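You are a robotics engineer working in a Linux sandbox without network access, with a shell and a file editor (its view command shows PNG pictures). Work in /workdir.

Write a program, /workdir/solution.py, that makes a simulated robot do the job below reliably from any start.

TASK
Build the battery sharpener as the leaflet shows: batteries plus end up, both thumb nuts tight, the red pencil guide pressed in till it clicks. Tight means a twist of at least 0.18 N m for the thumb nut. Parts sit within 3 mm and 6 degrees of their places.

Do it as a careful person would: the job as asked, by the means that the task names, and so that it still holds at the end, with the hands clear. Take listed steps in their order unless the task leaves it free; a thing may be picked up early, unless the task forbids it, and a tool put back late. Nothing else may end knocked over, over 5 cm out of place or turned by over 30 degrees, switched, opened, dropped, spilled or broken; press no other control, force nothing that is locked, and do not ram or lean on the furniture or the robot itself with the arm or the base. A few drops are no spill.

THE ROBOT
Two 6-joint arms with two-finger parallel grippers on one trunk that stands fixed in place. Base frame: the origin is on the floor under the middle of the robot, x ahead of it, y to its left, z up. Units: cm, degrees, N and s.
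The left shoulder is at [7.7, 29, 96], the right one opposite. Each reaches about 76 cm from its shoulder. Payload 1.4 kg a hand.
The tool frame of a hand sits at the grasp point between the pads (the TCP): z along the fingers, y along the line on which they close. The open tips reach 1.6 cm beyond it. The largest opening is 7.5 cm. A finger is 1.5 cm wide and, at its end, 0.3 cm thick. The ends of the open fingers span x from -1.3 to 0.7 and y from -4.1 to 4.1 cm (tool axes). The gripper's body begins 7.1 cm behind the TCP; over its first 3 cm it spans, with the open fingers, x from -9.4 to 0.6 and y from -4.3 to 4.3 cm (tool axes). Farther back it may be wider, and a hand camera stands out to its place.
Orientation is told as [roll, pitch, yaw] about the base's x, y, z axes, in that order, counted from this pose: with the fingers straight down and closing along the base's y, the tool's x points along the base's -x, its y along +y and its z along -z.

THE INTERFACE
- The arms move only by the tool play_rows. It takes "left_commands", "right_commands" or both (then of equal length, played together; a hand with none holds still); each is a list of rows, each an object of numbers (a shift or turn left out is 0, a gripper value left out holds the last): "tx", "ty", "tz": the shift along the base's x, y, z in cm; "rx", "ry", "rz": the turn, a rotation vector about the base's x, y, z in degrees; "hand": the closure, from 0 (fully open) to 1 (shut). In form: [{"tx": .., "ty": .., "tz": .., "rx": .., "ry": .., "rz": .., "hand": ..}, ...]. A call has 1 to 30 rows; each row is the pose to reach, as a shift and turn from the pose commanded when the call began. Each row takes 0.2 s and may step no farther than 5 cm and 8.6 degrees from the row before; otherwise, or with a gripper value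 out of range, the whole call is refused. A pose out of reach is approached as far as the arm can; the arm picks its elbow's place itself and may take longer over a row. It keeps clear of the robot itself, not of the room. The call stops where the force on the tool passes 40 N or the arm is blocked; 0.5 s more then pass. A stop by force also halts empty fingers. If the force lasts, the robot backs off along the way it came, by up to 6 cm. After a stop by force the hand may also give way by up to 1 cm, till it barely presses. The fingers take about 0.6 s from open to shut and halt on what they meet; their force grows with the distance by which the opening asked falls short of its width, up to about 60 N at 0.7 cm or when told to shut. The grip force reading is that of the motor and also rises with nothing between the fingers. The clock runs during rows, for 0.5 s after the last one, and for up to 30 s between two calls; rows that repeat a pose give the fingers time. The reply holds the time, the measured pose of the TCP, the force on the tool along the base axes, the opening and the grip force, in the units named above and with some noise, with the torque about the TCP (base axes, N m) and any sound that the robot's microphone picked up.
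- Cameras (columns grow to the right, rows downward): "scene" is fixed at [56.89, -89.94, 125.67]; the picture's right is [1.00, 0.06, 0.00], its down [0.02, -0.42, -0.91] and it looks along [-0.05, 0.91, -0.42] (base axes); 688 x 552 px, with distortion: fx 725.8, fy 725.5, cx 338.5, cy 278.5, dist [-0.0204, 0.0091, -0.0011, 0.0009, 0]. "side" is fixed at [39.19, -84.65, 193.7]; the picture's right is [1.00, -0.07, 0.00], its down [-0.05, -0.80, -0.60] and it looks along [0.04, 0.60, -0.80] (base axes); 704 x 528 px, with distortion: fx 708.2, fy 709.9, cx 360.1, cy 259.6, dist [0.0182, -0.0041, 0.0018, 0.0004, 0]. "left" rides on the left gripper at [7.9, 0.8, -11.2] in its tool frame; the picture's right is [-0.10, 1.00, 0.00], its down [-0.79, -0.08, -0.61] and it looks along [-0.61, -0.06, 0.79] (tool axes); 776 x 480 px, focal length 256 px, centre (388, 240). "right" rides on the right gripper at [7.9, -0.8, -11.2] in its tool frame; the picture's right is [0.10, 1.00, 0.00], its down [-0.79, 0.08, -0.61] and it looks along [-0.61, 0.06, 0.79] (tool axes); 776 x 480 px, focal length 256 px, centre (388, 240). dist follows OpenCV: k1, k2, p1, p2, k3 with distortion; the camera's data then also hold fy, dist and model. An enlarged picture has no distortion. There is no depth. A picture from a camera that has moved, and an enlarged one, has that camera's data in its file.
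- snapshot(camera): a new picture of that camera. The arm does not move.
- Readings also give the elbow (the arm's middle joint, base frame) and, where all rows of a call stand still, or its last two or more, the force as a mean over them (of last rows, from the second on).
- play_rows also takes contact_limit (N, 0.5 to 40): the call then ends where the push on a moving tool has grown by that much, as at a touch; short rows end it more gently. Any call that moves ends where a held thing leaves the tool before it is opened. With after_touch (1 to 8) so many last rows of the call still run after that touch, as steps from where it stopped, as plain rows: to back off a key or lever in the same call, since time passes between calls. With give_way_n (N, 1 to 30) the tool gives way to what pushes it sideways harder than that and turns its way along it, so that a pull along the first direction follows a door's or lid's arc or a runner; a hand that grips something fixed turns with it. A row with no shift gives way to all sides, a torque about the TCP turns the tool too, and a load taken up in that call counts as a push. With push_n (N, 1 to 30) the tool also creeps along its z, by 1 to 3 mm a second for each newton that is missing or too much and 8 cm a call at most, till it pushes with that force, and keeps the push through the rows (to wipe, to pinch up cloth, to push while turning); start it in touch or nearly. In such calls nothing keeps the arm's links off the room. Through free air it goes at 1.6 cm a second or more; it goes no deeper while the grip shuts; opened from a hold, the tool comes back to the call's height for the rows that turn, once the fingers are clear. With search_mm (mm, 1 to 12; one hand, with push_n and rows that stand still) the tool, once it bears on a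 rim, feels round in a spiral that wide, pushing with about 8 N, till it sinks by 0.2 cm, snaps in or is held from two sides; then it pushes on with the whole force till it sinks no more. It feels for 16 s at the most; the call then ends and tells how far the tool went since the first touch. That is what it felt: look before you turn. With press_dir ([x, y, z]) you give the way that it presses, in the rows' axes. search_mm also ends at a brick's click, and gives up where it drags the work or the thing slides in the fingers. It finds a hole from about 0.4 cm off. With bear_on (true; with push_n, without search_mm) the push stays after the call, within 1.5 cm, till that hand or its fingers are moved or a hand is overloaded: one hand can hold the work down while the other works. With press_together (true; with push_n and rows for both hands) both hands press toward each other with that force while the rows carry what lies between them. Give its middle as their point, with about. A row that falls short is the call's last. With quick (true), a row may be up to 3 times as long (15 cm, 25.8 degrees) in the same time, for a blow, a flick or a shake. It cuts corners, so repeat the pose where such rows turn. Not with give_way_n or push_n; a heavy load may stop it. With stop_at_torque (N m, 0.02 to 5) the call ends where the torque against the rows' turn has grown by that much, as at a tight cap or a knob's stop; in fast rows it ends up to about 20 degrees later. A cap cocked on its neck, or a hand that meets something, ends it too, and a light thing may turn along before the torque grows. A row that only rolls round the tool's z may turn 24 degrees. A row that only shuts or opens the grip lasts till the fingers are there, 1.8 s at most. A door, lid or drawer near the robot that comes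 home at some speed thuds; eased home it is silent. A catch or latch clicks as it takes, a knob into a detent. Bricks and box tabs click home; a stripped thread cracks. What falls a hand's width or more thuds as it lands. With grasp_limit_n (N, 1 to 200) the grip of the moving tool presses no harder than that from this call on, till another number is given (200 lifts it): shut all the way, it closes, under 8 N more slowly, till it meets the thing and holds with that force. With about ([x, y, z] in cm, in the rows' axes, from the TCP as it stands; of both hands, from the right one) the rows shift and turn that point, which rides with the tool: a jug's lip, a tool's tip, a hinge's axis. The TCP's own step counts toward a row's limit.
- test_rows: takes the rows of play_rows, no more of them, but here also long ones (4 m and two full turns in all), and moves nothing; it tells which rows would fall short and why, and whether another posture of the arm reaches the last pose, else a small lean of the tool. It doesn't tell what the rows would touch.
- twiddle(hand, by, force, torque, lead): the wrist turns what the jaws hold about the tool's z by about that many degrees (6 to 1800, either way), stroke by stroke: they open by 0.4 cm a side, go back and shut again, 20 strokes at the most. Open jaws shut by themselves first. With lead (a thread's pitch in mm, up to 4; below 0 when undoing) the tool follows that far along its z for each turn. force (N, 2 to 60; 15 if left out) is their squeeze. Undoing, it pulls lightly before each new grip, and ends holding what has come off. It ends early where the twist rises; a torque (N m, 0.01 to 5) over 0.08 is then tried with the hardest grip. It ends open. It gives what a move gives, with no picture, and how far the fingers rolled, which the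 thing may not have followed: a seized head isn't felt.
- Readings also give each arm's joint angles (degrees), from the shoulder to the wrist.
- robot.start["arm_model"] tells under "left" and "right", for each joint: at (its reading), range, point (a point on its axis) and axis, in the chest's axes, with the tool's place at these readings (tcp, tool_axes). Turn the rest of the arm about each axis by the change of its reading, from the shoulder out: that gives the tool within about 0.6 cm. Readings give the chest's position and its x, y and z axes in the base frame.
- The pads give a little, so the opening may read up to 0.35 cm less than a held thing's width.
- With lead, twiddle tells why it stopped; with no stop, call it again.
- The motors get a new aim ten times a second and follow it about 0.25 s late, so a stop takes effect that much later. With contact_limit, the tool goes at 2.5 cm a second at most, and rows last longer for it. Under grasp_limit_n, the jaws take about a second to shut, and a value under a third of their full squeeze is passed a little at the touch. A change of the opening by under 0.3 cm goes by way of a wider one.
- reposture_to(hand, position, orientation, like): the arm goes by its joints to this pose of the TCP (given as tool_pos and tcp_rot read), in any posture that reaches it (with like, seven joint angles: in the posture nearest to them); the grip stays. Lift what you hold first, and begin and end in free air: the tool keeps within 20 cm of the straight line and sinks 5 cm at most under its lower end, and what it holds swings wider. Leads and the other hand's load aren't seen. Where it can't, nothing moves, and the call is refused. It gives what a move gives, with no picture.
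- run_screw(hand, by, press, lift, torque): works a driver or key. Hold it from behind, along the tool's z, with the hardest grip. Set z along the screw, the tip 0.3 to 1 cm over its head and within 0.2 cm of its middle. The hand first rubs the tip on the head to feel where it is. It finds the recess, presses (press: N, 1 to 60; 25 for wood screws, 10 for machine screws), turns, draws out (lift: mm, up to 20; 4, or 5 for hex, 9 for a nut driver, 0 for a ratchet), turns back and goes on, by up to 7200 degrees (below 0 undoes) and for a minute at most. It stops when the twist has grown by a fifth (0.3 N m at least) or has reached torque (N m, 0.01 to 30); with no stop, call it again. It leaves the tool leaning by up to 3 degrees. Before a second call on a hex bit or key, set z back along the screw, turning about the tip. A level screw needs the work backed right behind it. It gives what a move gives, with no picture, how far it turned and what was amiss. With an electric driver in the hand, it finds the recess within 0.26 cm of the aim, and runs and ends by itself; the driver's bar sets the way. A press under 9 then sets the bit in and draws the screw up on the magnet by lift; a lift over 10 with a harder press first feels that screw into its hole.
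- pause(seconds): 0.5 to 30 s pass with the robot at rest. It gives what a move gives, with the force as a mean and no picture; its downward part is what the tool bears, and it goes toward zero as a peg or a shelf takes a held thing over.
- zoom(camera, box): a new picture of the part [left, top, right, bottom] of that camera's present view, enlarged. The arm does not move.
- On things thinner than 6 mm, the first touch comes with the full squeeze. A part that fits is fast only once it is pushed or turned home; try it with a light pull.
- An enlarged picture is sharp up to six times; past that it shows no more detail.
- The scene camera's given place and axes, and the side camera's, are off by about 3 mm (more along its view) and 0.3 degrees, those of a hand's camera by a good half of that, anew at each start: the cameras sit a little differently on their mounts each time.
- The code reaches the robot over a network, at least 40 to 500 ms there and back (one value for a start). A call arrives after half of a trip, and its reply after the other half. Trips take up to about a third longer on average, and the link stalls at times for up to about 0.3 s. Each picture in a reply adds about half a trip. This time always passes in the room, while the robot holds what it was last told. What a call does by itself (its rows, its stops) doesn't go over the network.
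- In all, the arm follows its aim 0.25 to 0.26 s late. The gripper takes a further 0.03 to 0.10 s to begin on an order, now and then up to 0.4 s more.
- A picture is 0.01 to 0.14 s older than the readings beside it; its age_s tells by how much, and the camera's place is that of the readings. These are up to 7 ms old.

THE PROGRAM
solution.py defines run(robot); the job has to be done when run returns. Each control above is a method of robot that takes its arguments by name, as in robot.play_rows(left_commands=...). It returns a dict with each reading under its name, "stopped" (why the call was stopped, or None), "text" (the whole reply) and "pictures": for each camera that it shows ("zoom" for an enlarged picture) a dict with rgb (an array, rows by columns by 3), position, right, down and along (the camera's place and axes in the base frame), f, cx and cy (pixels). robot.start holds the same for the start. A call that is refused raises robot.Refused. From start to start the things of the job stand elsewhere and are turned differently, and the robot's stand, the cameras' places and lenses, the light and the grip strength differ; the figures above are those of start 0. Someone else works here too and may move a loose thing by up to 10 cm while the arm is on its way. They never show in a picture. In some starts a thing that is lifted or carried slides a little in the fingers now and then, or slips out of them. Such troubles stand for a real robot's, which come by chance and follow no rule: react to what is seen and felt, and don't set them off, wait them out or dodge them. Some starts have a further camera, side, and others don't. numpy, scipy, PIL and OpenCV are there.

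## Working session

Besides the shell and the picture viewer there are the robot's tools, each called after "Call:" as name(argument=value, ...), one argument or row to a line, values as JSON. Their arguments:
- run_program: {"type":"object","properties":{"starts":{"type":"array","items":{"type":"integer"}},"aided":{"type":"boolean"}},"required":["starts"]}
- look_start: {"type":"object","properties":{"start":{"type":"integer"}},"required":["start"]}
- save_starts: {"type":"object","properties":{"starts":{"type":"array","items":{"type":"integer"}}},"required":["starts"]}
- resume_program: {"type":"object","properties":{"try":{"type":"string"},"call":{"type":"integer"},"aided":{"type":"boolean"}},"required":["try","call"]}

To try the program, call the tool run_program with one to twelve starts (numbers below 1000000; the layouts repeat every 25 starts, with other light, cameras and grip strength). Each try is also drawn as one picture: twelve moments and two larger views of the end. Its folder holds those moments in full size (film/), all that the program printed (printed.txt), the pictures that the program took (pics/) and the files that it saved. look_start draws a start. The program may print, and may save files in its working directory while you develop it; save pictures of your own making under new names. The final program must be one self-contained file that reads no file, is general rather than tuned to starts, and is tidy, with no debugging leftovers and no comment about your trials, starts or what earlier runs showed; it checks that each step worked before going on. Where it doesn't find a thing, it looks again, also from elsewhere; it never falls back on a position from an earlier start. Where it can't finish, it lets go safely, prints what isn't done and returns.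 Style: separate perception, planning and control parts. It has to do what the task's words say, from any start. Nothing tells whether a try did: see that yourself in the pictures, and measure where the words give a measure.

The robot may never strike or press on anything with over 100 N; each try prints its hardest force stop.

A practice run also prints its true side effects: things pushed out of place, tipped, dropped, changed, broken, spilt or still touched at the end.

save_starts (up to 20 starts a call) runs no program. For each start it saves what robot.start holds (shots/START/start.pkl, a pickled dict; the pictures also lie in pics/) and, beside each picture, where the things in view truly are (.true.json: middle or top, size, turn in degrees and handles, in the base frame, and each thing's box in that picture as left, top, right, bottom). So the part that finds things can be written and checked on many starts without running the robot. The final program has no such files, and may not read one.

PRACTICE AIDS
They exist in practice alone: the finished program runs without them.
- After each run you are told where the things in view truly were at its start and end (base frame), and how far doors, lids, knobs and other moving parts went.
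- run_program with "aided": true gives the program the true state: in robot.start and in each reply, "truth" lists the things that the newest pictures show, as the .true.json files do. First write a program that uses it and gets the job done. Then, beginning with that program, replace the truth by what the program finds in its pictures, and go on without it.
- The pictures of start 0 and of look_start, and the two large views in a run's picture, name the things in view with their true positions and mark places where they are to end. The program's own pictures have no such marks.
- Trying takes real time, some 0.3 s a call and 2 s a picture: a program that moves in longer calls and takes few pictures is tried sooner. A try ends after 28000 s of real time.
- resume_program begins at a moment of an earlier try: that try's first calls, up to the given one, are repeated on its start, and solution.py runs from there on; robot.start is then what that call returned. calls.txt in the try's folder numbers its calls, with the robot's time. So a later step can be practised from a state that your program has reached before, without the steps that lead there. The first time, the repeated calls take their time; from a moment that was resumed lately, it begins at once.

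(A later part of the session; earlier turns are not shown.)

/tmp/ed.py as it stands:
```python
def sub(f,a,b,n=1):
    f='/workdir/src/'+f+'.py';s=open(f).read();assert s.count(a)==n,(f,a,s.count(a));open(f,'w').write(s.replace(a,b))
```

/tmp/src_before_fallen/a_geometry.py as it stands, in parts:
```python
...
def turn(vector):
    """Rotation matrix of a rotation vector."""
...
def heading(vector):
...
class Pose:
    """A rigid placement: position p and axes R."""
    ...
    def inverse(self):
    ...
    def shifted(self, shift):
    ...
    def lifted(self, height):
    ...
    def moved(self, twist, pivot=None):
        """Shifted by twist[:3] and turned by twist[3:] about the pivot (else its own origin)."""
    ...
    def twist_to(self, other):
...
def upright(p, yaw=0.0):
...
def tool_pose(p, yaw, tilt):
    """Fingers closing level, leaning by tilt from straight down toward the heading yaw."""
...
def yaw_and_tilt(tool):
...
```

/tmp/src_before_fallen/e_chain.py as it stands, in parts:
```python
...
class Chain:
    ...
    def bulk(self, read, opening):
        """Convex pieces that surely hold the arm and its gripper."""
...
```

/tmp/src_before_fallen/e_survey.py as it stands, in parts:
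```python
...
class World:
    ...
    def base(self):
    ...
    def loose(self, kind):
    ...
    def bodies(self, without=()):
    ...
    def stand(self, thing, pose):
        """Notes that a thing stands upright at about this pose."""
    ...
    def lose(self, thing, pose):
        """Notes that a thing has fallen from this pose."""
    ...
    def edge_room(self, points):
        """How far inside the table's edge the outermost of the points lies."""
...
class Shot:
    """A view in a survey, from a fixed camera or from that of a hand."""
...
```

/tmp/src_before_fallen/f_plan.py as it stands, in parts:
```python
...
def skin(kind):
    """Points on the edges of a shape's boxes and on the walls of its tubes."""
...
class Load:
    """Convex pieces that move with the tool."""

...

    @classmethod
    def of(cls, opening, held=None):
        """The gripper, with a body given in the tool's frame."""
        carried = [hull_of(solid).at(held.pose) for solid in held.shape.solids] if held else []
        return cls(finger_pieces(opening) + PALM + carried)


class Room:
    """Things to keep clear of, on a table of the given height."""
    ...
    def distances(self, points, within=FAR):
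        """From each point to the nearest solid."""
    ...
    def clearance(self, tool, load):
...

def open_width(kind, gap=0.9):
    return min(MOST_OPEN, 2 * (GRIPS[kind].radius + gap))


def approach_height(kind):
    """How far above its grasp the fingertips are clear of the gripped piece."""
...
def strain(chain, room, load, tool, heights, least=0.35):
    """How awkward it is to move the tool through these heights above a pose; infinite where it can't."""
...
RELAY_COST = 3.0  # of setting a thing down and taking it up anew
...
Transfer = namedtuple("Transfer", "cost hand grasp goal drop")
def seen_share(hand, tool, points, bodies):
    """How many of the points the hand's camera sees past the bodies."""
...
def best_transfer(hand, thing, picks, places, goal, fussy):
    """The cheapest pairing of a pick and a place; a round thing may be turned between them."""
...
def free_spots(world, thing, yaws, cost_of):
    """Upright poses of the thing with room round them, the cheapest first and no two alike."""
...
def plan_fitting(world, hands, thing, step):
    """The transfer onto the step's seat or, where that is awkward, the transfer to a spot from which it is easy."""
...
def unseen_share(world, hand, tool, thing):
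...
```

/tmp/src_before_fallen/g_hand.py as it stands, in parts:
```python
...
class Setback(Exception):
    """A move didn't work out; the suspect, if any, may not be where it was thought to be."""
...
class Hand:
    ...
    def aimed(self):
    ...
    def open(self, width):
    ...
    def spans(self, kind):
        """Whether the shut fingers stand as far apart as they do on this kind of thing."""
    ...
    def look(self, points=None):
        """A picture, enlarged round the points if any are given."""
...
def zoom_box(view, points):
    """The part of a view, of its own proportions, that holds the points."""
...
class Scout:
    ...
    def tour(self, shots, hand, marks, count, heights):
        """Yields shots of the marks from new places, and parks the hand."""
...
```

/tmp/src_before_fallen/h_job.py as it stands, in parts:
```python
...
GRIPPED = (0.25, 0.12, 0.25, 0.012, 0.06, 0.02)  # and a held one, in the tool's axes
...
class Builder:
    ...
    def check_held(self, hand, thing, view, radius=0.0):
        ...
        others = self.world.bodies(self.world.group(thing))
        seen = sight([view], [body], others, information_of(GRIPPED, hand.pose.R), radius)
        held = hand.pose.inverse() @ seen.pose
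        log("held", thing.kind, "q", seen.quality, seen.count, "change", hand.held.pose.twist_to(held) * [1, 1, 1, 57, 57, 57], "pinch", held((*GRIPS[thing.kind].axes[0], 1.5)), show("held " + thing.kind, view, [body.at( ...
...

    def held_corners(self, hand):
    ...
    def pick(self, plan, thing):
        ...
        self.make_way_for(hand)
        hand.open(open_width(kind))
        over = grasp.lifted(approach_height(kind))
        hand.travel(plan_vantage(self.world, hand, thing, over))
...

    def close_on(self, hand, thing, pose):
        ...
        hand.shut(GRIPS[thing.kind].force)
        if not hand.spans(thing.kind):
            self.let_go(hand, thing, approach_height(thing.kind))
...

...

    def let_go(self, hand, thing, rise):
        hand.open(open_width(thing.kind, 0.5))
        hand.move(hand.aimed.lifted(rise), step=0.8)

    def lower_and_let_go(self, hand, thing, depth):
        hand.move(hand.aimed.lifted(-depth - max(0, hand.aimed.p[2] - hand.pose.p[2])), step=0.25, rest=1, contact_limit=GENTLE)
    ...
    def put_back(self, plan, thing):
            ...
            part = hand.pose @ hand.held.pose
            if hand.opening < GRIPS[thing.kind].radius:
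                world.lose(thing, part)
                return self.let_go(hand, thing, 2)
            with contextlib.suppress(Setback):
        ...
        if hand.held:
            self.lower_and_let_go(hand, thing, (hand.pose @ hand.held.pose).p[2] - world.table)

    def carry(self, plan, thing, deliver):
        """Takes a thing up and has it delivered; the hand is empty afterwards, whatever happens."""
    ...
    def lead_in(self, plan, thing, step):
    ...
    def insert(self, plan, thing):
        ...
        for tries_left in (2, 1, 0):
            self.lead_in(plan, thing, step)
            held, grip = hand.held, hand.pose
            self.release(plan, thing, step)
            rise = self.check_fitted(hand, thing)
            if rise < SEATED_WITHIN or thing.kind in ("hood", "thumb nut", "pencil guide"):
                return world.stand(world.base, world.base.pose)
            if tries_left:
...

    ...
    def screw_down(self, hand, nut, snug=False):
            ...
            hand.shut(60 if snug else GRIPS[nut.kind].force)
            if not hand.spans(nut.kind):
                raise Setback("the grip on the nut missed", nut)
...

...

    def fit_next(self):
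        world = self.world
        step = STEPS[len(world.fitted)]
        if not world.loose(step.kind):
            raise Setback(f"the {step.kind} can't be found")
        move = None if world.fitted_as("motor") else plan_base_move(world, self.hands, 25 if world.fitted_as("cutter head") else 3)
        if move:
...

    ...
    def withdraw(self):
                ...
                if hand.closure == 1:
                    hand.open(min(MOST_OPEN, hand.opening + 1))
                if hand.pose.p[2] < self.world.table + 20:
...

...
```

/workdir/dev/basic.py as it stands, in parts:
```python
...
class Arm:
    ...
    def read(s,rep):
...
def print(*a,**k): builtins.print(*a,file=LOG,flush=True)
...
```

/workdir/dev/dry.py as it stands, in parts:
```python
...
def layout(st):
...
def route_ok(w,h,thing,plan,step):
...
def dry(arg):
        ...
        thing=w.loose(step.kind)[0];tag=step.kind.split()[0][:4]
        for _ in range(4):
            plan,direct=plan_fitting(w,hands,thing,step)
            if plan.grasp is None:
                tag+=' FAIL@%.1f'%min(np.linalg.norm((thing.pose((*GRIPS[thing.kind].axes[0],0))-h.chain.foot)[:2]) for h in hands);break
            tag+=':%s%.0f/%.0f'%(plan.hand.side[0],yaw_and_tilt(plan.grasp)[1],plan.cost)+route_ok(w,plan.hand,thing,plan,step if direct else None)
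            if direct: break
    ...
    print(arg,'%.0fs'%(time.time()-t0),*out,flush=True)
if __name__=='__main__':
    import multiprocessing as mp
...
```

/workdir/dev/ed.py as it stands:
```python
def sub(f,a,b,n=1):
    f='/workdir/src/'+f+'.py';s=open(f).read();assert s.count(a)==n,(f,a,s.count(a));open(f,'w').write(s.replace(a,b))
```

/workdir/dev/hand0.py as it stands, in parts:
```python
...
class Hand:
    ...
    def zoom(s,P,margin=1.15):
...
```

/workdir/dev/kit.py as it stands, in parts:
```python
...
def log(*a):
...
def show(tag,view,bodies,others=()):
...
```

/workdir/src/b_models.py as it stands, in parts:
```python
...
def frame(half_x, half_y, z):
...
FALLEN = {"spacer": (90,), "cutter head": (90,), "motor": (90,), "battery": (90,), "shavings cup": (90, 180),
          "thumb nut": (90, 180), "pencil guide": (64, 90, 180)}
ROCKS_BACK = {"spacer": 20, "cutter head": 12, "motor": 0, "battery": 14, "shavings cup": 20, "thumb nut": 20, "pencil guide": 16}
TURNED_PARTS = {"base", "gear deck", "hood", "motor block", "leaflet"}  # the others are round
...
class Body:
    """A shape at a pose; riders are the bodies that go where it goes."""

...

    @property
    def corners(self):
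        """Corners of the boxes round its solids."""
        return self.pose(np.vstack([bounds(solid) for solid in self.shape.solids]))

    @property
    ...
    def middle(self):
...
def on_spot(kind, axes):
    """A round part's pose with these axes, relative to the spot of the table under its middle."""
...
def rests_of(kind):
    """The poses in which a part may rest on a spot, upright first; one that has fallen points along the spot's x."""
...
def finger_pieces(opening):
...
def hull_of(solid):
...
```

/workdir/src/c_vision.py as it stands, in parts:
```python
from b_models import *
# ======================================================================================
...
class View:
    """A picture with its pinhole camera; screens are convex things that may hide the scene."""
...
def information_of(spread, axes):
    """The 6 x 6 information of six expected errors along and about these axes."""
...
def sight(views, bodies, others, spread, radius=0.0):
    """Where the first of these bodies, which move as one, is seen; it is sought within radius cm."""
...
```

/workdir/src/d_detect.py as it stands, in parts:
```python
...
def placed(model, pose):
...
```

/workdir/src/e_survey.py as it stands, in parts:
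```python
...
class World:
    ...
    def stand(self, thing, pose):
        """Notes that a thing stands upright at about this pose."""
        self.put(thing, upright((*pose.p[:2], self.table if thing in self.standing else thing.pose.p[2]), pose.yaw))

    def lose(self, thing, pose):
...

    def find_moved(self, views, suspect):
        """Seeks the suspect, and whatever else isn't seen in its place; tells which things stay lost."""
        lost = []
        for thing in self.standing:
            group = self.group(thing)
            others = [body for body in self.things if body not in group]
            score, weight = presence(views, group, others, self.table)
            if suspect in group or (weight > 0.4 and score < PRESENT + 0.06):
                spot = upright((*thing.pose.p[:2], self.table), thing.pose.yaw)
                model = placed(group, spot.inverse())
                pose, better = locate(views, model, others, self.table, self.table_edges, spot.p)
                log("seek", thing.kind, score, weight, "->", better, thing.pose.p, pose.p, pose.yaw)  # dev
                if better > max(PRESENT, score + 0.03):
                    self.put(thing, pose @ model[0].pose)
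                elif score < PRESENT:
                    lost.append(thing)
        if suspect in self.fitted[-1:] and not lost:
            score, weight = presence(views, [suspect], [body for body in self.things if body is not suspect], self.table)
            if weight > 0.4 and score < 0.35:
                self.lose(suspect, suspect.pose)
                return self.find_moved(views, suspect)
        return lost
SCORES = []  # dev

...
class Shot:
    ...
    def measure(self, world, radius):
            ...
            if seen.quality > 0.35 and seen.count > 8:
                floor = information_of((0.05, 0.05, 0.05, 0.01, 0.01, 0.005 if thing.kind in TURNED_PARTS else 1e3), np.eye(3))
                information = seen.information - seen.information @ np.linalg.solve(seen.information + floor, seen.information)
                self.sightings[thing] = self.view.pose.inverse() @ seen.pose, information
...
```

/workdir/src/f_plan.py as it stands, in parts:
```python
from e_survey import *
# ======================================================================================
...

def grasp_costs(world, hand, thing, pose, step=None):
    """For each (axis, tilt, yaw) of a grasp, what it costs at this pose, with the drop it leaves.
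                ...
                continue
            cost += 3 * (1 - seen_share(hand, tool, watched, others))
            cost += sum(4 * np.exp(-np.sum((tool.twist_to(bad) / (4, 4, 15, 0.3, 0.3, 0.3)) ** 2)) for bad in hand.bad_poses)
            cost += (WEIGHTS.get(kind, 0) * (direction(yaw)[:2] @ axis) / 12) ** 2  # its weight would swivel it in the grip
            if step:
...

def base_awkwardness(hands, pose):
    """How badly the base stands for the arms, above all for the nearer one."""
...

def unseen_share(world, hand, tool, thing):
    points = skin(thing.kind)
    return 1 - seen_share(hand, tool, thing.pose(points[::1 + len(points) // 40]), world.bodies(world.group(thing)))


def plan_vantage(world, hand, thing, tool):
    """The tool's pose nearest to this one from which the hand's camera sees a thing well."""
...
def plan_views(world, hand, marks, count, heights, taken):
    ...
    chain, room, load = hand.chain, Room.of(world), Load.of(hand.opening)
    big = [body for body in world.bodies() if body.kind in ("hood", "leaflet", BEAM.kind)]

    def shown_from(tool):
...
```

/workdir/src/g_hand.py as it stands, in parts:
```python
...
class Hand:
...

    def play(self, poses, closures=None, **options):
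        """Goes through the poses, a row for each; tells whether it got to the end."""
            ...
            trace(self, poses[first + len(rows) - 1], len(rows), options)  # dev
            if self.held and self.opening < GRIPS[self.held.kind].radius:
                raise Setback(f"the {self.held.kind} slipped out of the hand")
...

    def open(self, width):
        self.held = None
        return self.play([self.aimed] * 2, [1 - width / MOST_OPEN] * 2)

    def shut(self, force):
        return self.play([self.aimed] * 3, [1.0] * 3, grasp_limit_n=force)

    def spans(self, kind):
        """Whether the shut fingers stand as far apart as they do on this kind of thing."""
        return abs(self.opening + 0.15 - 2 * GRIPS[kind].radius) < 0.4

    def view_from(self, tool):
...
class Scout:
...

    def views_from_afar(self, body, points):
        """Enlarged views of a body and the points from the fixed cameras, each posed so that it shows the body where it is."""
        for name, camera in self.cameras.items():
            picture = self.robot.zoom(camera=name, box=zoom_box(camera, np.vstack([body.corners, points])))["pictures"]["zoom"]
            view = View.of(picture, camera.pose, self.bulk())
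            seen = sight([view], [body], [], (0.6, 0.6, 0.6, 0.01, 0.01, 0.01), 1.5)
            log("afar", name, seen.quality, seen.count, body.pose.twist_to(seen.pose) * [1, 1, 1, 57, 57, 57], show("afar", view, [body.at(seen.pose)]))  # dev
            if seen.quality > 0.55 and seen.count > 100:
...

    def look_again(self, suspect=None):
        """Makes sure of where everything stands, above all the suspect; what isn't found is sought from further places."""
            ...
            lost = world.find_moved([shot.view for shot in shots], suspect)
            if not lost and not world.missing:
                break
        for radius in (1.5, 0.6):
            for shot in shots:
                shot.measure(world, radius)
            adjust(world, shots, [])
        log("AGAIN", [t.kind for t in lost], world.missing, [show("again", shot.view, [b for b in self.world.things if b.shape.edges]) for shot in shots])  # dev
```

```bash
cd /workdir/dev; python3 - <<'EOF'
from ed import sub
sub('e_survey','''        """Notes that a thing stands upright at about this pose."""
        self.put(thing, upright((*pose.p[:2], self.table if thing in self.standing else thing.pose.p[2]), pose.yaw))
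''','''        """Notes that a thing has come to rest at about this pose."""
        if thing.at(pose).fallen:
            rest = min(rests_of(thing.kind), key=lambda rest: abs(rest.lean - pose.lean))
            self.put(thing, upright((*thing.at(pose).middle[:2], self.table), heading(pose.R[:, 2])) @ rest)
        else:
            self.put(thing, upright((*pose.p[:2], self.table if thing in self.standing else thing.pose.p[2]), pose.yaw))
''')
sub('e_survey','''    def find_moved(self, views, suspect):
        """Seeks the suspect, and whatever else isn't seen in its place; tells which things stay lost."""
        lost = []
        for thing in self.standing:
            group = self.group(thing)
            others = [body for body in self.things if body not in group]
            score, weight = presence(views, group, others, self.table)
            if suspect in group or (weight > 0.4 and score < PRESENT + 0.06):
                spot = upright((*thing.pose.p[:2], self.table), thing.pose.yaw)
                model = placed(group, spot.inverse())
                pose, better = locate(views, model, others, self.table, self.table_edges, spot.p)
                log("seek", thing.kind, score, weight, "->", better, thing.pose.p, pose.p, pose.yaw)  # dev
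                if better > max(PRESENT, score + 0.03):
                    self.put(thing, pose @ model[0].pose)
                elif score < PRESENT:
                    lost.append(thing)
        if suspect in self.fitted[-1:] and not lost:
            score, weight = presence(views, [suspect], [body for body in self.things if body is not suspect], self.table)
            if weight > 0.4 and score < 0.35:
                self.lose(suspect, suspect.pose)
                return self.find_moved(views, suspect)
        return lost
''','''    def seek(self, views, thing):
        """For each way in which a thing may rest, its presence at its likeliest pose on the table, and that pose."""
        group, spot = self.group(thing), upright((*thing.middle[:2], self.table), thing.pose.yaw)
        models = [[thing.at(rest)] for rest in rests_of(thing.kind)] if thing.kind in FALLEN else [placed(group, spot.inverse())]
        for model in models:
            pose, score = locate(views, model, self.bodies([*group, BEAM]), self.table, self.table_edges, spot.p)
            log("seek", thing.kind, model[0].pose.lean, "->", score, spot.p, pose.p, pose.yaw)  # dev
            yield score, pose @ model[0].pose

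    def find_moved(self, views, suspect):
        """Seeks the suspect, and whatever else isn't seen in its place; tells which things stay lost."""
        lost = []
        for thing in self.standing:
            group = self.group(thing)
            score, weight = presence(views, group, self.bodies([*group, BEAM]), self.table)
            if suspect in group or (weight > 0.4 and score < PRESENT + 0.06):
                log("doubt", thing.kind, score, weight)  # dev
                better, pose = max(self.seek(views, thing), key=lambda found: found[0] - 0.03 * thing.at(found[1]).fallen)
                if better > max(PRESENT, score + 0.03):
                    self.put(thing, pose)
                elif score < PRESENT:
                    lost.append(thing)
        if suspect and suspect not in self.standing + self.fitted[:-1] and not lost:
            score, weight = presence(views, [suspect], self.bodies([suspect, BEAM]), self.table)
            log("carried", suspect.kind, score, weight)  # dev
            if weight > 0.4 and score < 0.35:
                self.lose(suspect, suspect.pose)
                return self.find_moved(views, suspect)
        return lost

    def find_rest(self, views, thing):
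        """Tells from close views, by paints and edges, whether a thing stands or lies, and which way round."""
        others, poses = self.bodies([thing]), [pose for score, pose in self.seek(views, thing) if score > PRESENT - 0.06]
        poses += [pose.moved(np.r_[np.zeros(3), np.pi * UP], thing.at(pose).middle) for pose in poses if 40 < pose.lean < 170]

        def likeliness(pose):
            seen = [sight([view], [thing.at(pose)], others, ROUGHLY, 1.0) for view in views]
            score = np.average([one.quality + paint_match(view, [thing.at(one.pose)], others, self.table, 0.1)[0]
                                for view, one in zip(views, seen)], weights=[0.1 + one.count ** 0.5 for one in seen])
            log("rest", thing.kind, pose.lean, heading(pose.R[:, 2]), thing.at(pose).middle, score, np.array([one.quality for one in seen]))  # dev
            return score

        self.put(thing, max(poses, key=likeliness, default=thing.pose))
''')
sub('e_survey','''                floor = information_of((0.05, 0.05, 0.05, 0.01, 0.01, 0.005 if thing.kind in TURNED_PARTS else 1e3), np.eye(3))
''','''                spin = 0.005 if thing.kind in TURNED_PARTS else 1e3
                floor = information_of((0.05, 0.05, 0.05, 0.01, 0.01, spin), thing.pose.R if thing.fallen else np.eye(3))
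''')
sub('g_hand','''    def views_from_afar(self, body, points):
        """Enlarged views of a body and the points from the fixed cameras, each posed so that it shows the body where it is."""
        for name, camera in self.cameras.items():
            picture = self.robot.zoom(camera=name, box=zoom_box(camera, np.vstack([body.corners, points])))["pictures"]["zoom"]
            view = View.of(picture, camera.pose, self.bulk())
            seen = sight([view], [body], [], (0.6, 0.6, 0.6, 0.01, 0.01, 0.01), 1.5)
            log("afar", name, seen''','''    def fixed_zooms(self, points):
        for name, camera in self.cameras.items():
            yield View.of(self.robot.zoom(camera=name, box=zoom_box(camera, points))["pictures"]["zoom"], camera.pose, self.bulk())

    def views_from_afar(self, body, points):
        """Enlarged views of a body and the points from the fixed cameras, each posed so that it shows the body where it is."""
        for view in self.fixed_zooms(np.vstack([body.corners, points])):
            seen = sight([view], [body], [], (0.6, 0.6, 0.6, 0.01, 0.01, 0.01), 1.5)
            log("afar", seen''')
sub('g_hand','''    def look_again(self, suspect=None):''','''    def inspect(self, shots, thing):
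        """Looks closely at a thing that may have fallen over."""
        around = thing.middle + 4.5 * np.r_[np.eye(3), -np.eye(3)]
        hand = min(self.hands, key=lambda hand: np.linalg.norm(hand.chain.foot - thing.middle))
        close = [Shot(view) for view in self.fixed_zooms(around)]
        for _ in self.tour(shots, hand, thing.corners[thing.corners[:, 2] > thing.middle[2]], 3, self.LOW):
            close.append(Shot(hand.look(around), hand))
        keep("inspect", self.world, [shot.view for shot in shots], [shot.view for shot in close], thing)  # dev
        self.world.find_rest([shot.view for shot in close], thing)
        log("inspect", thing.kind, thing.pose.lean, thing.middle, [show("inspect", shot.view, [thing], self.world.things) for shot in close])  # dev
        shots += close

    def look_again(self, suspect=None):''')
sub('g_hand','''            if not lost and not world.missing:
                break
        for radius in (1.5, 0.6):''','''            if not lost and not world.missing:
                break
        for thing in world.standing:
            if thing.fallen or (thing is suspect and thing.kind in FALLEN):
                self.inspect(shots, thing)
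        for radius in (1.5, 0.6):''')
sub('g_hand','''[show("again", shot.view, [b for b in self.world.things if b.shape.edges]) for shot in shots])''','''[show("again", shot.view, [b for b in self.world.things if b.shape.edges]) for shot in shots[:4]])''')
sub('f_plan','''    big = [body for body in world.bodies() if body.kind in ("hood", "leaflet", BEAM.kind)]
''','''    big = [body for body in world.bodies() if body.corners[:, 2].max() > world.table + 7]
''')
sub('f_plan','''def base_awkwardness(hands, pose):''','''def fallen_grasps(world, hands, thing, pose):
    """Yields cost, hand and tool pose of the grasps from above on a fallen thing at this pose."""
    body, grip, room = thing.at(pose), GRIPS[thing.kind], Room.of(world, [thing])
    load, own = Load.of(open_width(thing.kind, 0.6)), Room([body])
    widest = [solid for solid in body.shape.solids if solid.radius > grip.radius - 0.1]
    heights = {grip.top - 0.6, *(solid.z0 + 0.6 for solid in widest if solid.z1 - solid.z0 > 1 and solid.z0 < grip.floor - 1)}
    yaws = heading(pose.R[:, 2]) + np.arange(0, 360, 20 if pose.lean > 170 else 180)
    for hand, height, yaw, tilt in itertools.product(hands, heights, yaws, range(-35, 60, 5)):
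        tool = tool_pose((0, 0, 0), yaw, tilt)
        tool = tool.shifted(pose(UP * height) - tool((0, 0, 0.9)))
        tool = tool.lifted(max(0, world.table + 0.3 - tool(FINGERS[0][1].corners)[:, 2].min()))
        cost = strain(hand.chain, room, load, tool, np.linspace(0, approach_height(thing.kind), 3), 0.2)
        if cost < np.inf and own.clearance(tool, load) > 0.3:
            yield cost + shunned(hand, tool) + 3 * unseen_share(world, hand, tool, thing, pose), hand, tool


def plan_righting(world, hands, thing):
    """A transfer that stands a fallen thing up or, failing that, lays it on its side where that is easy; or None."""
    kind, room, load = thing.kind, Room.of(world, [thing]), Load.of(open_width(thing.kind, 0.5))
    spots = list(itertools.islice(free_spots(world, thing, [0], lambda spot: np.linalg.norm(spot.p - thing.pose.p)), 30))
    best = Transfer(np.inf, None, None, None, 0)

    def ease_of_righting(pose):
        tilts = [(cost, yaw_and_tilt(pose.inverse() @ tool)) for cost, _, tool in fallen_grasps(world, hands, thing, pose)]
        return min([cost for cost, (_, tilt) in tilts if -36 < tilt < 61 + ROCKS_BACK[kind] / 2], default=np.inf)

    options = []
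    for cost, hand, tool in fallen_grasps(world, hands, thing, thing.pose):
        grasp = thing.pose.inverse() @ tool
        for tilt in range(-45, 72, 3):
            lean = (tool_pose((0, 0, 0), 0, tilt) @ grasp.inverse()).lean
            if lean < ROCKS_BACK[kind] + 1.6:
                options.append((cost + lean / 8, hand, grasp, tilt))
            elif abs(lean - 90) < (1.6 if thing.pose.lean < 170 else 5):
                options.append((cost + 3 * RELAY_COST + abs(tilt - 15) / 20, hand, grasp, tilt))
    for least, hand, grasp, tilt in sorted(options, key=lambda option: option[0]):
        for spot, yaw in itertools.product(spots, range(-120, 121, 30)):
            cost = least + 0.05 * np.linalg.norm(spot.p - thing.pose.p)
            if cost + 1 > best.cost:
                break
            axes = tool_pose((0, 0, 0), heading(spot.p - hand.chain.foot) + yaw, tilt).R @ grasp.R.T
            goal = thing.at(spot @ on_spot(kind, axes))
            cost += strain(hand.chain, room, load, goal.pose @ grasp, np.linspace(0, approach_height(kind), 3), 0.25)
            if cost < best.cost and room.distances(goal.pose(skin(kind))).min() > 2:
                cost += shunned(hand, goal.pose @ grasp) + (ease_of_righting(goal.pose) if goal.fallen else 0)
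                best = min(best, Transfer(cost, hand, grasp, goal.pose, 0), key=lambda t: t.cost)
    return best if best.hand else None


def base_awkwardness(hands, pose):''')
sub('f_plan','''            cost += 3 * (1 - seen_share(hand, tool, watched, others))
            cost += sum(4 * np.exp(-np.sum((tool.twist_to(bad) / (4, 4, 15, 0.3, 0.3, 0.3)) ** 2)) for bad in hand.bad_poses)
''','''            cost += 3 * (1 - seen_share(hand, tool, watched, others)) + shunned(hand, tool)
''')
sub('f_plan','''def unseen_share(world, hand, tool, thing):
    points = skin(thing.kind)
    return 1 - seen_share(hand, tool, thing.pose(points[::1 + len(points) // 40]), world.bodies(world.group(thing)))


''','')
sub('f_plan','''def grasp_costs(world, hand, thing, pose, step=None):''','''def unseen_share(world, hand, tool, thing, pose=None):
    points = (pose or thing.pose)(skin(thing.kind))
    return 1 - seen_share(hand, tool, points[::1 + len(points) // 40], world.bodies(world.group(thing)))


def shunned(hand, tool):
    """A cost for coming near the poses at which the hand has had a setback."""
    return sum(4 * np.exp(-np.sum((tool.twist_to(bad) / (4, 4, 15, 0.3, 0.3, 0.3)) ** 2)) for bad in hand.bad_poses)


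def grasp_costs(world, hand, thing, pose, step=None):''')
EOF
cat >> kit.py <<'EOF'
def keep(tag,world,views,close,thing):
    COUNT[0]+=1
    pack=lambda vs:[(v.rgb,v.focal,v.centre,v.pose,v.screens) for v in vs]
    pickle.dump((world,pack(views),pack(close),thing),open('%s_%03d.pkl'%(tag,COUNT[0]),'wb'))
builtins.keep=keep
EOF
```

```text
(no output)
```

```bash
cd /workdir/dev; python3 - <<'EOF'
from ed import sub
sub('b_models','''"pencil guide": (64, 90, 180)}
ROCKS_BACK = {"spacer": 20, "cutter head": 12, "motor": 0, "battery": 14, "shavings cup": 20, "thumb nut": 20, "pencil guide": 16}''',
'''"pencil guide": (65, 90, 180)}
ROCKS_BACK = {"spacer": 20, "cutter head": 10, "motor": 0, "battery": 15, "shavings cup": 20, "thumb nut": 20, "pencil guide": 15}''')
sub('f_plan','''    widest = [solid for solid in body.shape.solids if solid.radius > grip.radius - 0.1]
    heights = {grip.top - 0.6, *(solid.z0 + 0.6 for solid in widest if solid.z1 - solid.z0 > 1 and solid.z0 < grip.floor - 1)}
''','''    heights = grip.top - 0.6, min(solid.z0 for solid in body.shape.solids if solid.radius > grip.radius - 0.1) + 0.6
''')
sub('f_plan','if -36 < tilt < 61 + ROCKS_BACK[kind] / 2]','if -41 < tilt < 61 + ROCKS_BACK[kind] / 2]')
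sub('f_plan','''        for tilt in range(-45, 72, 3):
            lean = (tool_pose((0, 0, 0), 0, tilt) @ grasp.inverse()).lean
            if lean < ROCKS_BACK[kind] + 1.6:
                options.append((cost + lean / 8, hand, grasp, tilt))
            elif abs(lean - 90) < (1.6 if thing.pose.lean < 170 else 5):
''','''        for tilt in range(-45, 75, 5):
            lean = round((tool_pose((0, 0, 0), 0, tilt) @ grasp.inverse()).lean)
            if lean <= ROCKS_BACK[kind]:
                options.append((cost + lean / 8, hand, grasp, tilt))
            elif abs(lean - 90) <= 5 * (thing.pose.lean > 170):
''')
sub('f_plan','''def base_awkwardness(hands, pose):''','''def plan_clearing(world, hands, thing):
    """The part that stands nearest to a thing, if any is in its way, and a transfer of it to a spot farther off."""
    room = Room([thing])
    gaps = {other: room.distances(other.pose(skin(other.kind)), 8).min() for other in world.standing
            if other is not thing and other.kind in STEP_OF and not other.fallen}
    for other in sorted((other for other in gaps if gaps[other] < 8), key=gaps.get):
        picks = {hand: grasp_costs(world, hand, other, other.pose) for hand in hands}
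        spots = free_spots(world, other, [other.pose.yaw], lambda spot: np.linalg.norm(spot.p - other.pose.p))
        for spot in itertools.islice((spot for spot in spots if room.distances(spot(skin(other.kind)), 11).min() > 10), 5):
            move = min((best_transfer(hand, other, picks[hand], picks[hand] and grasp_costs(world, hand, other, spot), spot, False)
                        for hand in hands), key=lambda t: t.cost)
            if move.cost < 12:
                return other, move
    return None, None


def base_awkwardness(hands, pose):''')
sub('h_job','''        seen = sight([view], [body], others, information_of(GRIPPED, hand.pose.R), radius)
''','''        spread = information_of(GRIPPED, hand.pose.R)
        seen = sight([view], [body], others, spread, radius)
        for slide in (0.5, 1.0, 1.5) if seen.quality < 0.6 else ():
            slid = sight([view], [body.at(body.pose.lifted(-slide))], others, spread, radius)
            seen = slid if slid.quality > seen.quality + 0.1 else seen
''')
sub('h_job','''        hand.open(open_width(kind))
        over =''','''        hand.open(open_width(kind, 0.6 if thing.fallen else 0.9))
        over =''')
sub('h_job','''                world.lose(thing, part)
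                return self.let_go(hand, thing, 2)''','''                if np.linalg.norm((part.p - thing.pose.p)[:2]) > 1:
                    world.lose(thing, part)
                return self.let_go(hand, thing, 2)''')
sub('h_job','''            self.lower_and_let_go(hand, thing, (hand.pose @ hand.held.pose).p[2] - world.table)''',
'''            self.lower_and_let_go(hand, thing, self.held_corners(hand)[:, 2].min() - world.table)''')
sub('h_job','''            self.lead_in(plan, thing, step)
            held, grip''','''            try:
                self.lead_in(plan, thing, step)
            except Setback:  # what slips out of the hand here may well have dropped onto its seat
                if hand.opening > GRIPS[thing.kind].radius:
                    raise
            held, grip''')
sub('h_job','''    def fit_next(self):
        world = self.world
        step = STEPS[len(world.fitted)]
        if not world.loose(step.kind):
            raise Setback(f"the {step.kind} can't be found")
''','''    def make_room_for(self, thing):
        """Moves a part that keeps the hands from a thing."""
        neighbour, move = plan_clearing(self.world, self.hands, thing)
        if move is None:
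            raise Setback(f"no hand can get at the {thing.kind}", thing)
        log("== clear", neighbour.kind, move.goal.p, move.hand.side, move.cost)  # dev
        self.carry(move, neighbour, self.set_down)

    def stand_up(self, thing):
        for _ in range(6):
            if not thing.fallen:
                return
            plan = plan_righting(self.world, self.hands, thing)
            if plan:
                log("== right", thing.kind, plan.goal.p, plan.goal.lean, plan.hand.side, plan.cost, np.round(yaw_and_tilt(thing.pose @ plan.grasp)), np.round(yaw_and_tilt(plan.goal @ plan.grasp)))  # dev
                self.carry(plan, thing, self.set_down)
            else:
                self.make_room_for(thing)
        raise Setback(f"the {thing.kind} doesn't get upright", thing)

    def fit_next(self):
        world = self.world
        step = STEPS[len(world.fitted)]
        if not world.loose(step.kind):
            raise Setback(f"the {step.kind} can't be found")
        for thing in world.standing:
            self.stand_up(thing)
''')
sub('h_job','''        for _ in range(4):
            plan, direct = plan_fitting(world, self.hands, thing, step)
            if plan.grasp is None:
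                break
''','''        for _ in range(5):
            plan, direct = plan_fitting(world, self.hands, thing, step)
            if plan.grasp is None:
                self.make_room_for(thing)
                continue
''')
EOF
cat > t_right.py <<'EOF'
from dry import *
def state(st,n,base=None):
    w,hands=layout(st)
    if base: w.stand(w.base,upright((*base[:2],74),base[2]))
    for step in STEPS[:n]:
        t=w.loose(step.kind)[0];t.pose=w.base.pose@Pose(step.seat);w.fitted.append(t)
    return w,hands
def solve(w,hands,thing):
    out=[];t0=time.time()
    for _ in range(6):
        if not thing.fallen: break
        plan=plan_righting(w,hands,thing)
        if plan:
            a,b=yaw_and_tilt(thing.pose@plan.grasp),yaw_and_tilt(plan.goal@plan.grasp)
            out.append('%s(%.0f,%.0f)>(%.0f,%.0f)l%.0f@%.0f,%.0f/%.1f'%(plan.hand.side[0],*a,*b,plan.goal.lean,*plan.goal.p[:2],plan.cost)+route_ok(w,plan.hand,thing,plan,None));w.stand(thing,plan.goal)
        else:
            n,m=plan_clearing(w,hands,thing)
            if not m: out.append('FAIL');break
            out.append('clear '+n.kind);w.stand(n,m.goal)
    return ' '.join(out)+' %.0fs'%(time.time()-t0)
def case(seed):
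    g=np.random.default_rng(seed)
    if seed==0:
        w,hands=state(10,11,(43,-14.4,-90));t=w.loose('battery')[0]
        t.pose=upright((53.7,-27.7,74),-160)@rests_of('battery')[1]
        print('real',solve(w,hands,t),flush=True);return
    st=int(g.integers(13));n=int(g.choice([2,3,4,6,7,8,10,11,13,14,15]));k=STEPS[n].kind
    try: w,hands=state(st,n)
    except IndexError: return
    if not w.loose(k): return
    t=w.loose(k)[0];rest=rests_of(k)[1+g.integers(len(FALLEN[k]))];p0=t.pose.p.copy();w.lose(t,t.pose);room=Room.of(w,[t])
    while True:
        p=p0+(w.base.pose.p-p0)*g.uniform(0,.6)+g.normal(0,4,3);t.pose=upright((*p[:2],74),g.uniform(-180,180))@rest
        if room.distances(t.pose(skin(k))).min()>0 and w.edge_room(t.pose.p[None])>2: break
    print(seed,st,k,'lean %.0f'%rest.lean,t.middle[:2],'gap %.1f'%room.distances(t.pose(skin(k))).min(),solve(w,hands,t),flush=True)
if __name__=='__main__':
    import multiprocessing as mp
    for st in range(13): layout(st)
    with mp.Pool(2) as p: p.map(case,range(*map(int,sys.argv[1:])),1)
EOF
timeout 570 python3 t_right.py 0 30
```

```text
1 6 shavings cup lean 180 [ 40.58 -17.13] gap 3.0 r(-2,55)>(-52,-30)l95@42,-28/12.6 r(-52,45)>(-85,-45)l0@40,-27/2.6 16s
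2 10 spacer lean 90 [49.79 -5.07] gap 2.9 l(-98,55)>(-97,-30)l5@35,7/5.8 8s
real clear hood r(20,5)>(3,5)l90@59,-27/12.9 r(3,55)>(-86,-35)l0@50,-27/3.6 70s
4 9 pencil guide lean 180 [38.91 32.05] gap 3.0 l(52,55)>(55,-30)l95@44,28/16.3 l(55,55)>(-62,-30)l5@43,28/3.6 406s
5 8 thumb nut lean 90 [ 57.66 -16.4 ] gap 1.0 FAIL 0s
6 5 shavings cup lean 180 [ 48.99 -12.4 ] gap 0.7 r(5,55)>(-53,-30)l95@43,-5/13.5 l(-53,55)>(52,-35)l0@43,2/2.0 26s
7 12 battery lean 90 [ 59.97 -21.82] gap 3.0 FAIL 0s
3 10 spacer lean 90 [57.02 -4.84] gap 3.0 r(-24,30)>(33,30)l90@33,-13/17.3 r(33,-20)>(-4,55)l15@37,-15/5.0 494s
```

```bash
cd /workdir/dev; python3 - <<'EOF'
from ed import sub
s=open('/workdir/src/f_plan.py').read()
a,b=s.index('def fallen_grasps('),s.index('def plan_clearing(')
s=s[:a]+'''def fallen_grasps(world, hands, thing, pose, ways):
    """Cost, hand and grasp for each feasible way (yaw off the thing's heading, tilt) to take up a fallen thing at this pose."""
    kind, room, own, found = thing.kind, Room.of(world, [thing]), Room([thing.at(pose)]), []
    ends = GRIPS[kind].top - 0.6, 0.6 + min(s.z0 for s in thing.shape.solids if s.radius > GRIPS[kind].radius - 0.1)
    for yaw, tilt in ways:
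        tool = tool_pose((0, 0, 0), heading(pose.R[:, 2]) + yaw, tilt)
        width = grip_width(kind, pose.inverse() @ tool)
        for hand, height in itertools.product(hands, [thing.height / 2] if width == thing.height else ends):
            at = tool.shifted(pose(UP * height) - tool((0, 0, 0.9)))
            at = at.lifted(max(0, world.table + 0.3 - at(FINGERS[0][1].corners)[:, 2].min()))
            load = load_of(min(MOST_OPEN, width + 1.2))
            cost = strain(hand.chain, room, load, at, np.linspace(0, approach_height(kind), 3), 0.2)
            if cost < np.inf and own.clearance(at, load) > 0.3:
                cost += shunned(hand, at) + 3 * unseen_share(world, hand, at, thing, pose) + (width == thing.height)
                found.append((cost, hand, pose.inverse() @ at))
    return found


def cheapest_placing(world, thing, picks, spots, aim, play):
    """The cheapest transfer by one of the picks to one of the (cost, spot)s, with the thing's lean within play of the aim."""
    kind, room, options = thing.kind, Room.of(world, [thing]), []
    for (cost, hand, grasp), tilt in itertools.product(picks, range(-45, 75, 5)):
        axes = tool_pose((0, 0, 0), 0, tilt).R @ grasp.R.T
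        off = abs(round(Pose(R=axes).lean) - aim)
        if off <= play:
            pose = upright((0, 0, 0), -heading(axes[:, 2]) if aim else 0) @ on_spot(kind, axes)
            options.append((cost + off / 8 + abs(tilt - 15) / 50, hand, grasp, pose))
    best = Transfer(np.inf, None, None, None, 0)
    for least, hand, grasp, pose in sorted(options, key=lambda option: option[0])[:60]:
        load = load_of(min(MOST_OPEN, grip_width(kind, grasp) + 1))
        for cost, spot in spots:
            if least + cost + 0.5 < best.cost:
                tool = spot @ pose @ grasp
                cost += least + strain(hand.chain, room, load, tool, np.linspace(0, approach_height(kind), 3), 0.25)
                if cost < best.cost and room.distances((spot @ pose)(skin(kind))).min() > 2:
                    best = min(best, Transfer(cost + shunned(hand, tool), hand, grasp, spot @ pose, 0), key=lambda t: t.cost)
    return best


def plan_righting(world, hands, thing):
    """A transfer that stands a fallen thing up or, failing that, lays it on its side where that is easy; or None."""
    kind, lean = thing.kind, round(thing.pose.lean)
    yaws = range(0, 360, {90: 90, 180: 20}.get(lean, 180))
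    picks = fallen_grasps(world, hands, thing, thing.pose, itertools.product(yaws, range(-35, 60, 5)))
    near = free_spots(world, thing, [0], lambda spot: np.linalg.norm(spot.p - thing.pose.p))
    spots = [(0.05 * np.linalg.norm(spot.p - thing.pose.p), upright(spot.p, yaw))
             for spot in itertools.islice(near, 30 if picks else 0) for yaw in range(0, 360, 30)]
    best = cheapest_placing(world, thing, picks, spots, 0, ROCKS_BACK[kind])
    if best.cost > 4 * RELAY_COST:
        on_side, ways = on_spot(kind, turn([0, np.pi / 2, 0])), [(0, -30), (180, 50)]
        handy = [(cost + 2 * RELAY_COST + min([pick[0] for pick in fallen_grasps(world, hands, thing, spot @ on_side, ways)] + [np.inf]),
                  spot) for cost, spot in spots]
        relay = cheapest_placing(world, thing, picks, sorted(handy, key=lambda pair: pair[0])[:40], 90, 5 * (lean > 90))
        best = min(best, relay, key=lambda t: t.cost)
    return best if best.hand else None


'''+s[b:]
open('/workdir/src/f_plan.py','w').write(s)
sub('f_plan','''    @classmethod
    def of(cls, opening, held=None):
        """The gripper, with a body given in the tool's frame."""
        carried = [hull_of(solid).at(held.pose) for solid in held.shape.solids] if held else []
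        return cls(finger_pieces(opening) + PALM + carried)
''','''    @classmethod
    @functools.lru_cache(8)
    def of(cls, opening, held=None):
        """The gripper, with a body given in the tool's frame."""
        carried = [hull_of(solid).at(held.pose) for solid in held.shape.solids] if held else []
        return cls(finger_pieces(opening) + PALM + carried)
''')
sub('f_plan','load_of(','Load.of(',2)
sub('f_plan','''def open_width(kind, gap=0.9):''','''def grip_width(kind, grasp):
    """How wide a part is between the fingers; one that lies may be gripped by its two ends."""
    return Body(kind, Pose()).height if abs(grasp.R[2, 1]) > 0.7 else 2 * GRIPS[kind].radius


def open_width(kind, gap=0.9):''')
sub('g_hand','''            if self.held and self.opening < GRIPS[self.held.kind].radius:''','''            if self.slipped:''')
sub('g_hand','''    def play(self, poses''','''    @property
    def slipped(self):
        return self.held is not None and self.opening < 0.5 * grip_width(self.held.kind, self.held.pose.inverse())

    def play(self, poses''')
sub('g_hand','''    def open(self, width):
        self.held = None
        return self.play([self.aimed] * 2, [1 - width / MOST_OPEN] * 2)
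''','''    def open(self, width):
        self.held = None
        return self.play([self.aimed] * 2, [max(0, 1 - width / MOST_OPEN)] * 2)

    def let_go(self, rise):
        self.open(self.opening + 1.12)
        self.move(self.aimed.lifted(rise), step=0.8)
''')
sub('g_hand','''    def spans(self, kind):
        """Whether the shut fingers stand as far apart as they do on this kind of thing."""
        return abs(self.opening + 0.15 - 2 * GRIPS[kind].radius) < 0.4
''','''    def spans(self, thing):
        """Whether the shut fingers stand as far apart as they do on this thing."""
        return abs(self.opening + 0.15 - grip_width(thing.kind, thing.pose.inverse() @ self.pose)) < 0.4
''')
sub('h_job','''    def let_go(self, hand, thing, rise):
        hand.open(open_width(thing.kind, 0.5))
        hand.move(hand.aimed.lifted(rise), step=0.8)

''','')
import re
s=open('/workdir/src/h_job.py').read()
s=re.sub(r'self\.let_go\(hand, \w+, ','hand.let_go(',s);open('/workdir/src/h_job.py','w').write(s)
sub('h_job','hand.spans(thing.kind)','hand.spans(thing.at(pose))')
sub('h_job','hand.spans(nut.kind)','hand.spans(nut)')
sub('h_job','hand.open(open_width(kind, 0.6 if thing.fallen else 0.9))','hand.open(grip_width(kind, plan.grasp) + (1.2 if thing.fallen else 1.8))')
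sub('h_job','            if hand.opening < GRIPS[thing.kind].radius:\n','            if hand.slipped:\n')
sub('h_job','                if hand.opening > GRIPS[thing.kind].radius:\n','                if not hand.slipped:\n')
sub('h_job','hand.open(min(MOST_OPEN, hand.opening + 1))','hand.open(hand.opening + 1)')
EOF
grep -n "let_go" ../src/h_job.py | cut -c1-170; timeout 570 python3 t_right.py 0 36
```

```text
97:            hand.let_go(approach_height(thing.kind))
106:    def lower_and_let_go(self, hand, thing, depth):
109:        hand.let_go(approach_height(thing.kind))
116:        self.lower_and_let_go(hand, thing, height - 0.6)
130:                return hand.let_go(2)
137:            self.lower_and_let_go(hand, thing, self.held_corners(hand)[:, 2].min() - world.table)
274:        hand.let_go(max(approach_height(thing.kind), step.gates[0] + 1 - plan.drop - GRIPS[thing.kind].floor))
358:            hand.let_go(approach_height(hood.kind))
408:                    hand.let_go(3)
real r(-70,35)>(30,-0)l90@36,-35/14.0 r(-60,-30)>(-60,60)l0@36,-36/3.4 9s
1 6 shavings cup lean 180 [ 40.58 -17.13] gap 3.0 r(-2,55)>(-60,-35)l90@41,-28/8.7 r(-60,55)>(-60,-35)l0@40,-27/3.1 15s
2 10 spacer lean 90 [49.79 -5.07] gap 2.9 l(-98,55)>(-90,-25)l10@36,7/6.7 10s
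3 10 spacer lean 90 [57.02 -4.84] gap 3.0 r(66,35)>(0,25)l90@56,-4/14.3 r(90,55)>(90,-30)l5@34,-10/6.9 19s
4 9 pencil guide lean 180 [38.91 32.05] gap 3.0 l(52,55)>(60,-35)l90@43,28/13.6 l(60,55)>(-60,-30)l5@43,28/4.6 16s
6 5 shavings cup lean 180 [ 48.99 -12.4 ] gap 0.7 r(5,55)>(-60,-30)l95@43,-23/9.2 r(-60,55)>(-60,-35)l0@43,-24/3.6 16s
5 8 thumb nut lean 90 [ 57.66 -16.4 ] gap 1.0 r(57,55)>(-60,-0)l90@54,-22/13.9 r(30,55)>(0,-15)l20@45,-27/7.1 27s
7 12 battery lean 90 [ 59.97 -21.82] gap 3.0 r(19,20)>(-30,5)l90@56,-20/12.1 r(60,55)>(-60,-35)l0@43,-24/4.9 13s
8 9 cutter head lean 90 [48.95 -4.76] gap 0.0 r(-39,0)>(90,0)l90@46,-6/11.7 l(-90,55)>(-120,-35)l0@46,6/5.4 11s
10 10 pencil guide lean 65 [38.56 -4.76] gap 3.0 r(68,-10)>(30,55)l0@42,-2/2.2 1s
11 1 spacer lean 90 [57.88  3.5 ] gap 2.5 l(-26,55)>(30,-20)l15@43,17/7.3 12s
9 5 thumb nut lean 180 [ 58.56 -19.39] gap 3.0 r(10,55)>(-60,-30)l95@46,-20/14.4 l(-60,55)>(60,-20)l15@46,-1/9.3 21s
13 11 thumb nut lean 180 [ 55.04 -10.78] gap 3.0 r(21,55)>(-60,-30)l95@48,-19/14.4 l(-60,55)>(-120,-20)l15@40,1/8.8 22s
12 7 spacer lean 90 [59.95 20.35] gap 1.1 l(-7,30)>(-30,5)l90@54,20/13.0 l(60,55)>(30,-30)l5@39,21/6.6 25s
15 12 battery lean 90 [ 52.44 -23.45] gap 3.0 r(53,55)>(-60,-35)l0@42,-26/4.5 3s
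16 7 battery lean 90 [45.4  -2.46] gap 3.0 r(-41,-10)>(30,65)l15@42,-2/5.9 4s
17 9 thumb nut lean 90 [ 49.36 -32.49] gap 3.0 r(40,-15)>(0,55)l20@49,-33/9.2 7s
14 1 thumb nut lean 180 [ 20.24 -20.77] gap 3.0 r(34,-30)>(90,55)l95@25,-22/14.2 l(-90,55)>(-90,-20)l15@31,-0/7.9 24s
18 11 motor lean 90 [52.07 21.97] gap 3.0 l(23,-0)>(-90,-0)l90@46,20/10.2 l(-90,-25)>(0,65)l0@46,20/3.1 10s
19 7 motor lean 90 [56.72 19.31] gap 1.6 l(-11,25)>(60,0)l90@55,19/11.4 l(-30,50)>(-90,-40)l0@42,22/4.3 11s
20 11 cutter head lean 90 [ 45.54 -14.13] gap 1.9 r(50,0)>(-30,-0)l90@37,-20/10.4 r(-30,0)>(60,0)l90@38,-22/10.5 r(60,-20)>(60,65)l5@40,-23/3.8 23s
22 10 motor lean 90 [35.32 15.26] gap 3.0 l(-4,55)>(-90,-35)l0@38,15/4.2 2s
21 3 thumb nut lean 90 [ 54.17 -24.31] gap 3.0 r(-28,5)>(0,5)l90@32,-28/11.5 r(0,-20)>(0,55)l15@44,-28/7.2 24s
23 0 battery lean 90 [56.54 -6.23] gap 3.0 r(37,20)>(30,5)l90@53,-19/11.7 r(120,-30)>(0,60)l0@54,-18/4.5 13s
24 4 cutter head lean 90 [ 40.29 -13.61] gap 2.6 r(25,-0)>(90,-0)l90@37,-12/10.7 r(90,-25)>(0,65)l0@37,-10/3.6 8s
25 6 spacer lean 90 [47.18 14.79] gap 3.0 l(-110,-30)>(-30,55)l5@47,15/6.0 12s
27 0 battery lean 90 [55.57 -1.57] gap 0.6 r(36,30)>(120,30)l90@43,-10/13.3 l(-60,50)>(-120,-40)l0@30,4/4.8 7s
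26 11 shavings cup lean 180 [ 60.72 -20.96] gap 0.2 r(-12,55)>(-60,-35)l90@46,-14/9.8!carry r(120,-35)>(0,55)l0@42,-15/2.9 18s
28 8 thumb nut lean 90 [ 55.02 -19.28] gap 3.0 r(-45,55)>(0,-20)l15@42,-27/7.8 15s
29 12 spacer lean 90 [49.26  0.94] gap 1.9 r(7,55)>(90,-25)l10@40,-10/6.1 16s
30 1 spacer lean 90 [57.07 12.48] gap 3.0 l(-48,55)>(30,-20)l15@43,12/6.3 10s
32 11 spacer lean 90 [51.2  20.78] gap 3.0 l(-10,55)>(-60,-25)l10@42,24/5.5 9s
31 7 thumb nut lean 90 [ 52.52 -12.05] gap 3.0 r(18,55)>(30,-15)l20@42,-16/7.1 18s
33 11 motor lean 90 [50.68 29.91] gap 3.0 l(39,-0)>(-30,0)l90@48,31/10.1 l(60,55)>(-60,-35)l0@43,34/4.2 9s
34 0 spacer lean 90 [36.24  1.08] gap 1.3 l(-0,55)>(-60,-25)l10@27,6/5.5 9s
35 1 cutter head lean 90 [39.11  4.75] gap 0.9 l(0,55)>(-120,-35)l0@36,8/4.6 3s
```

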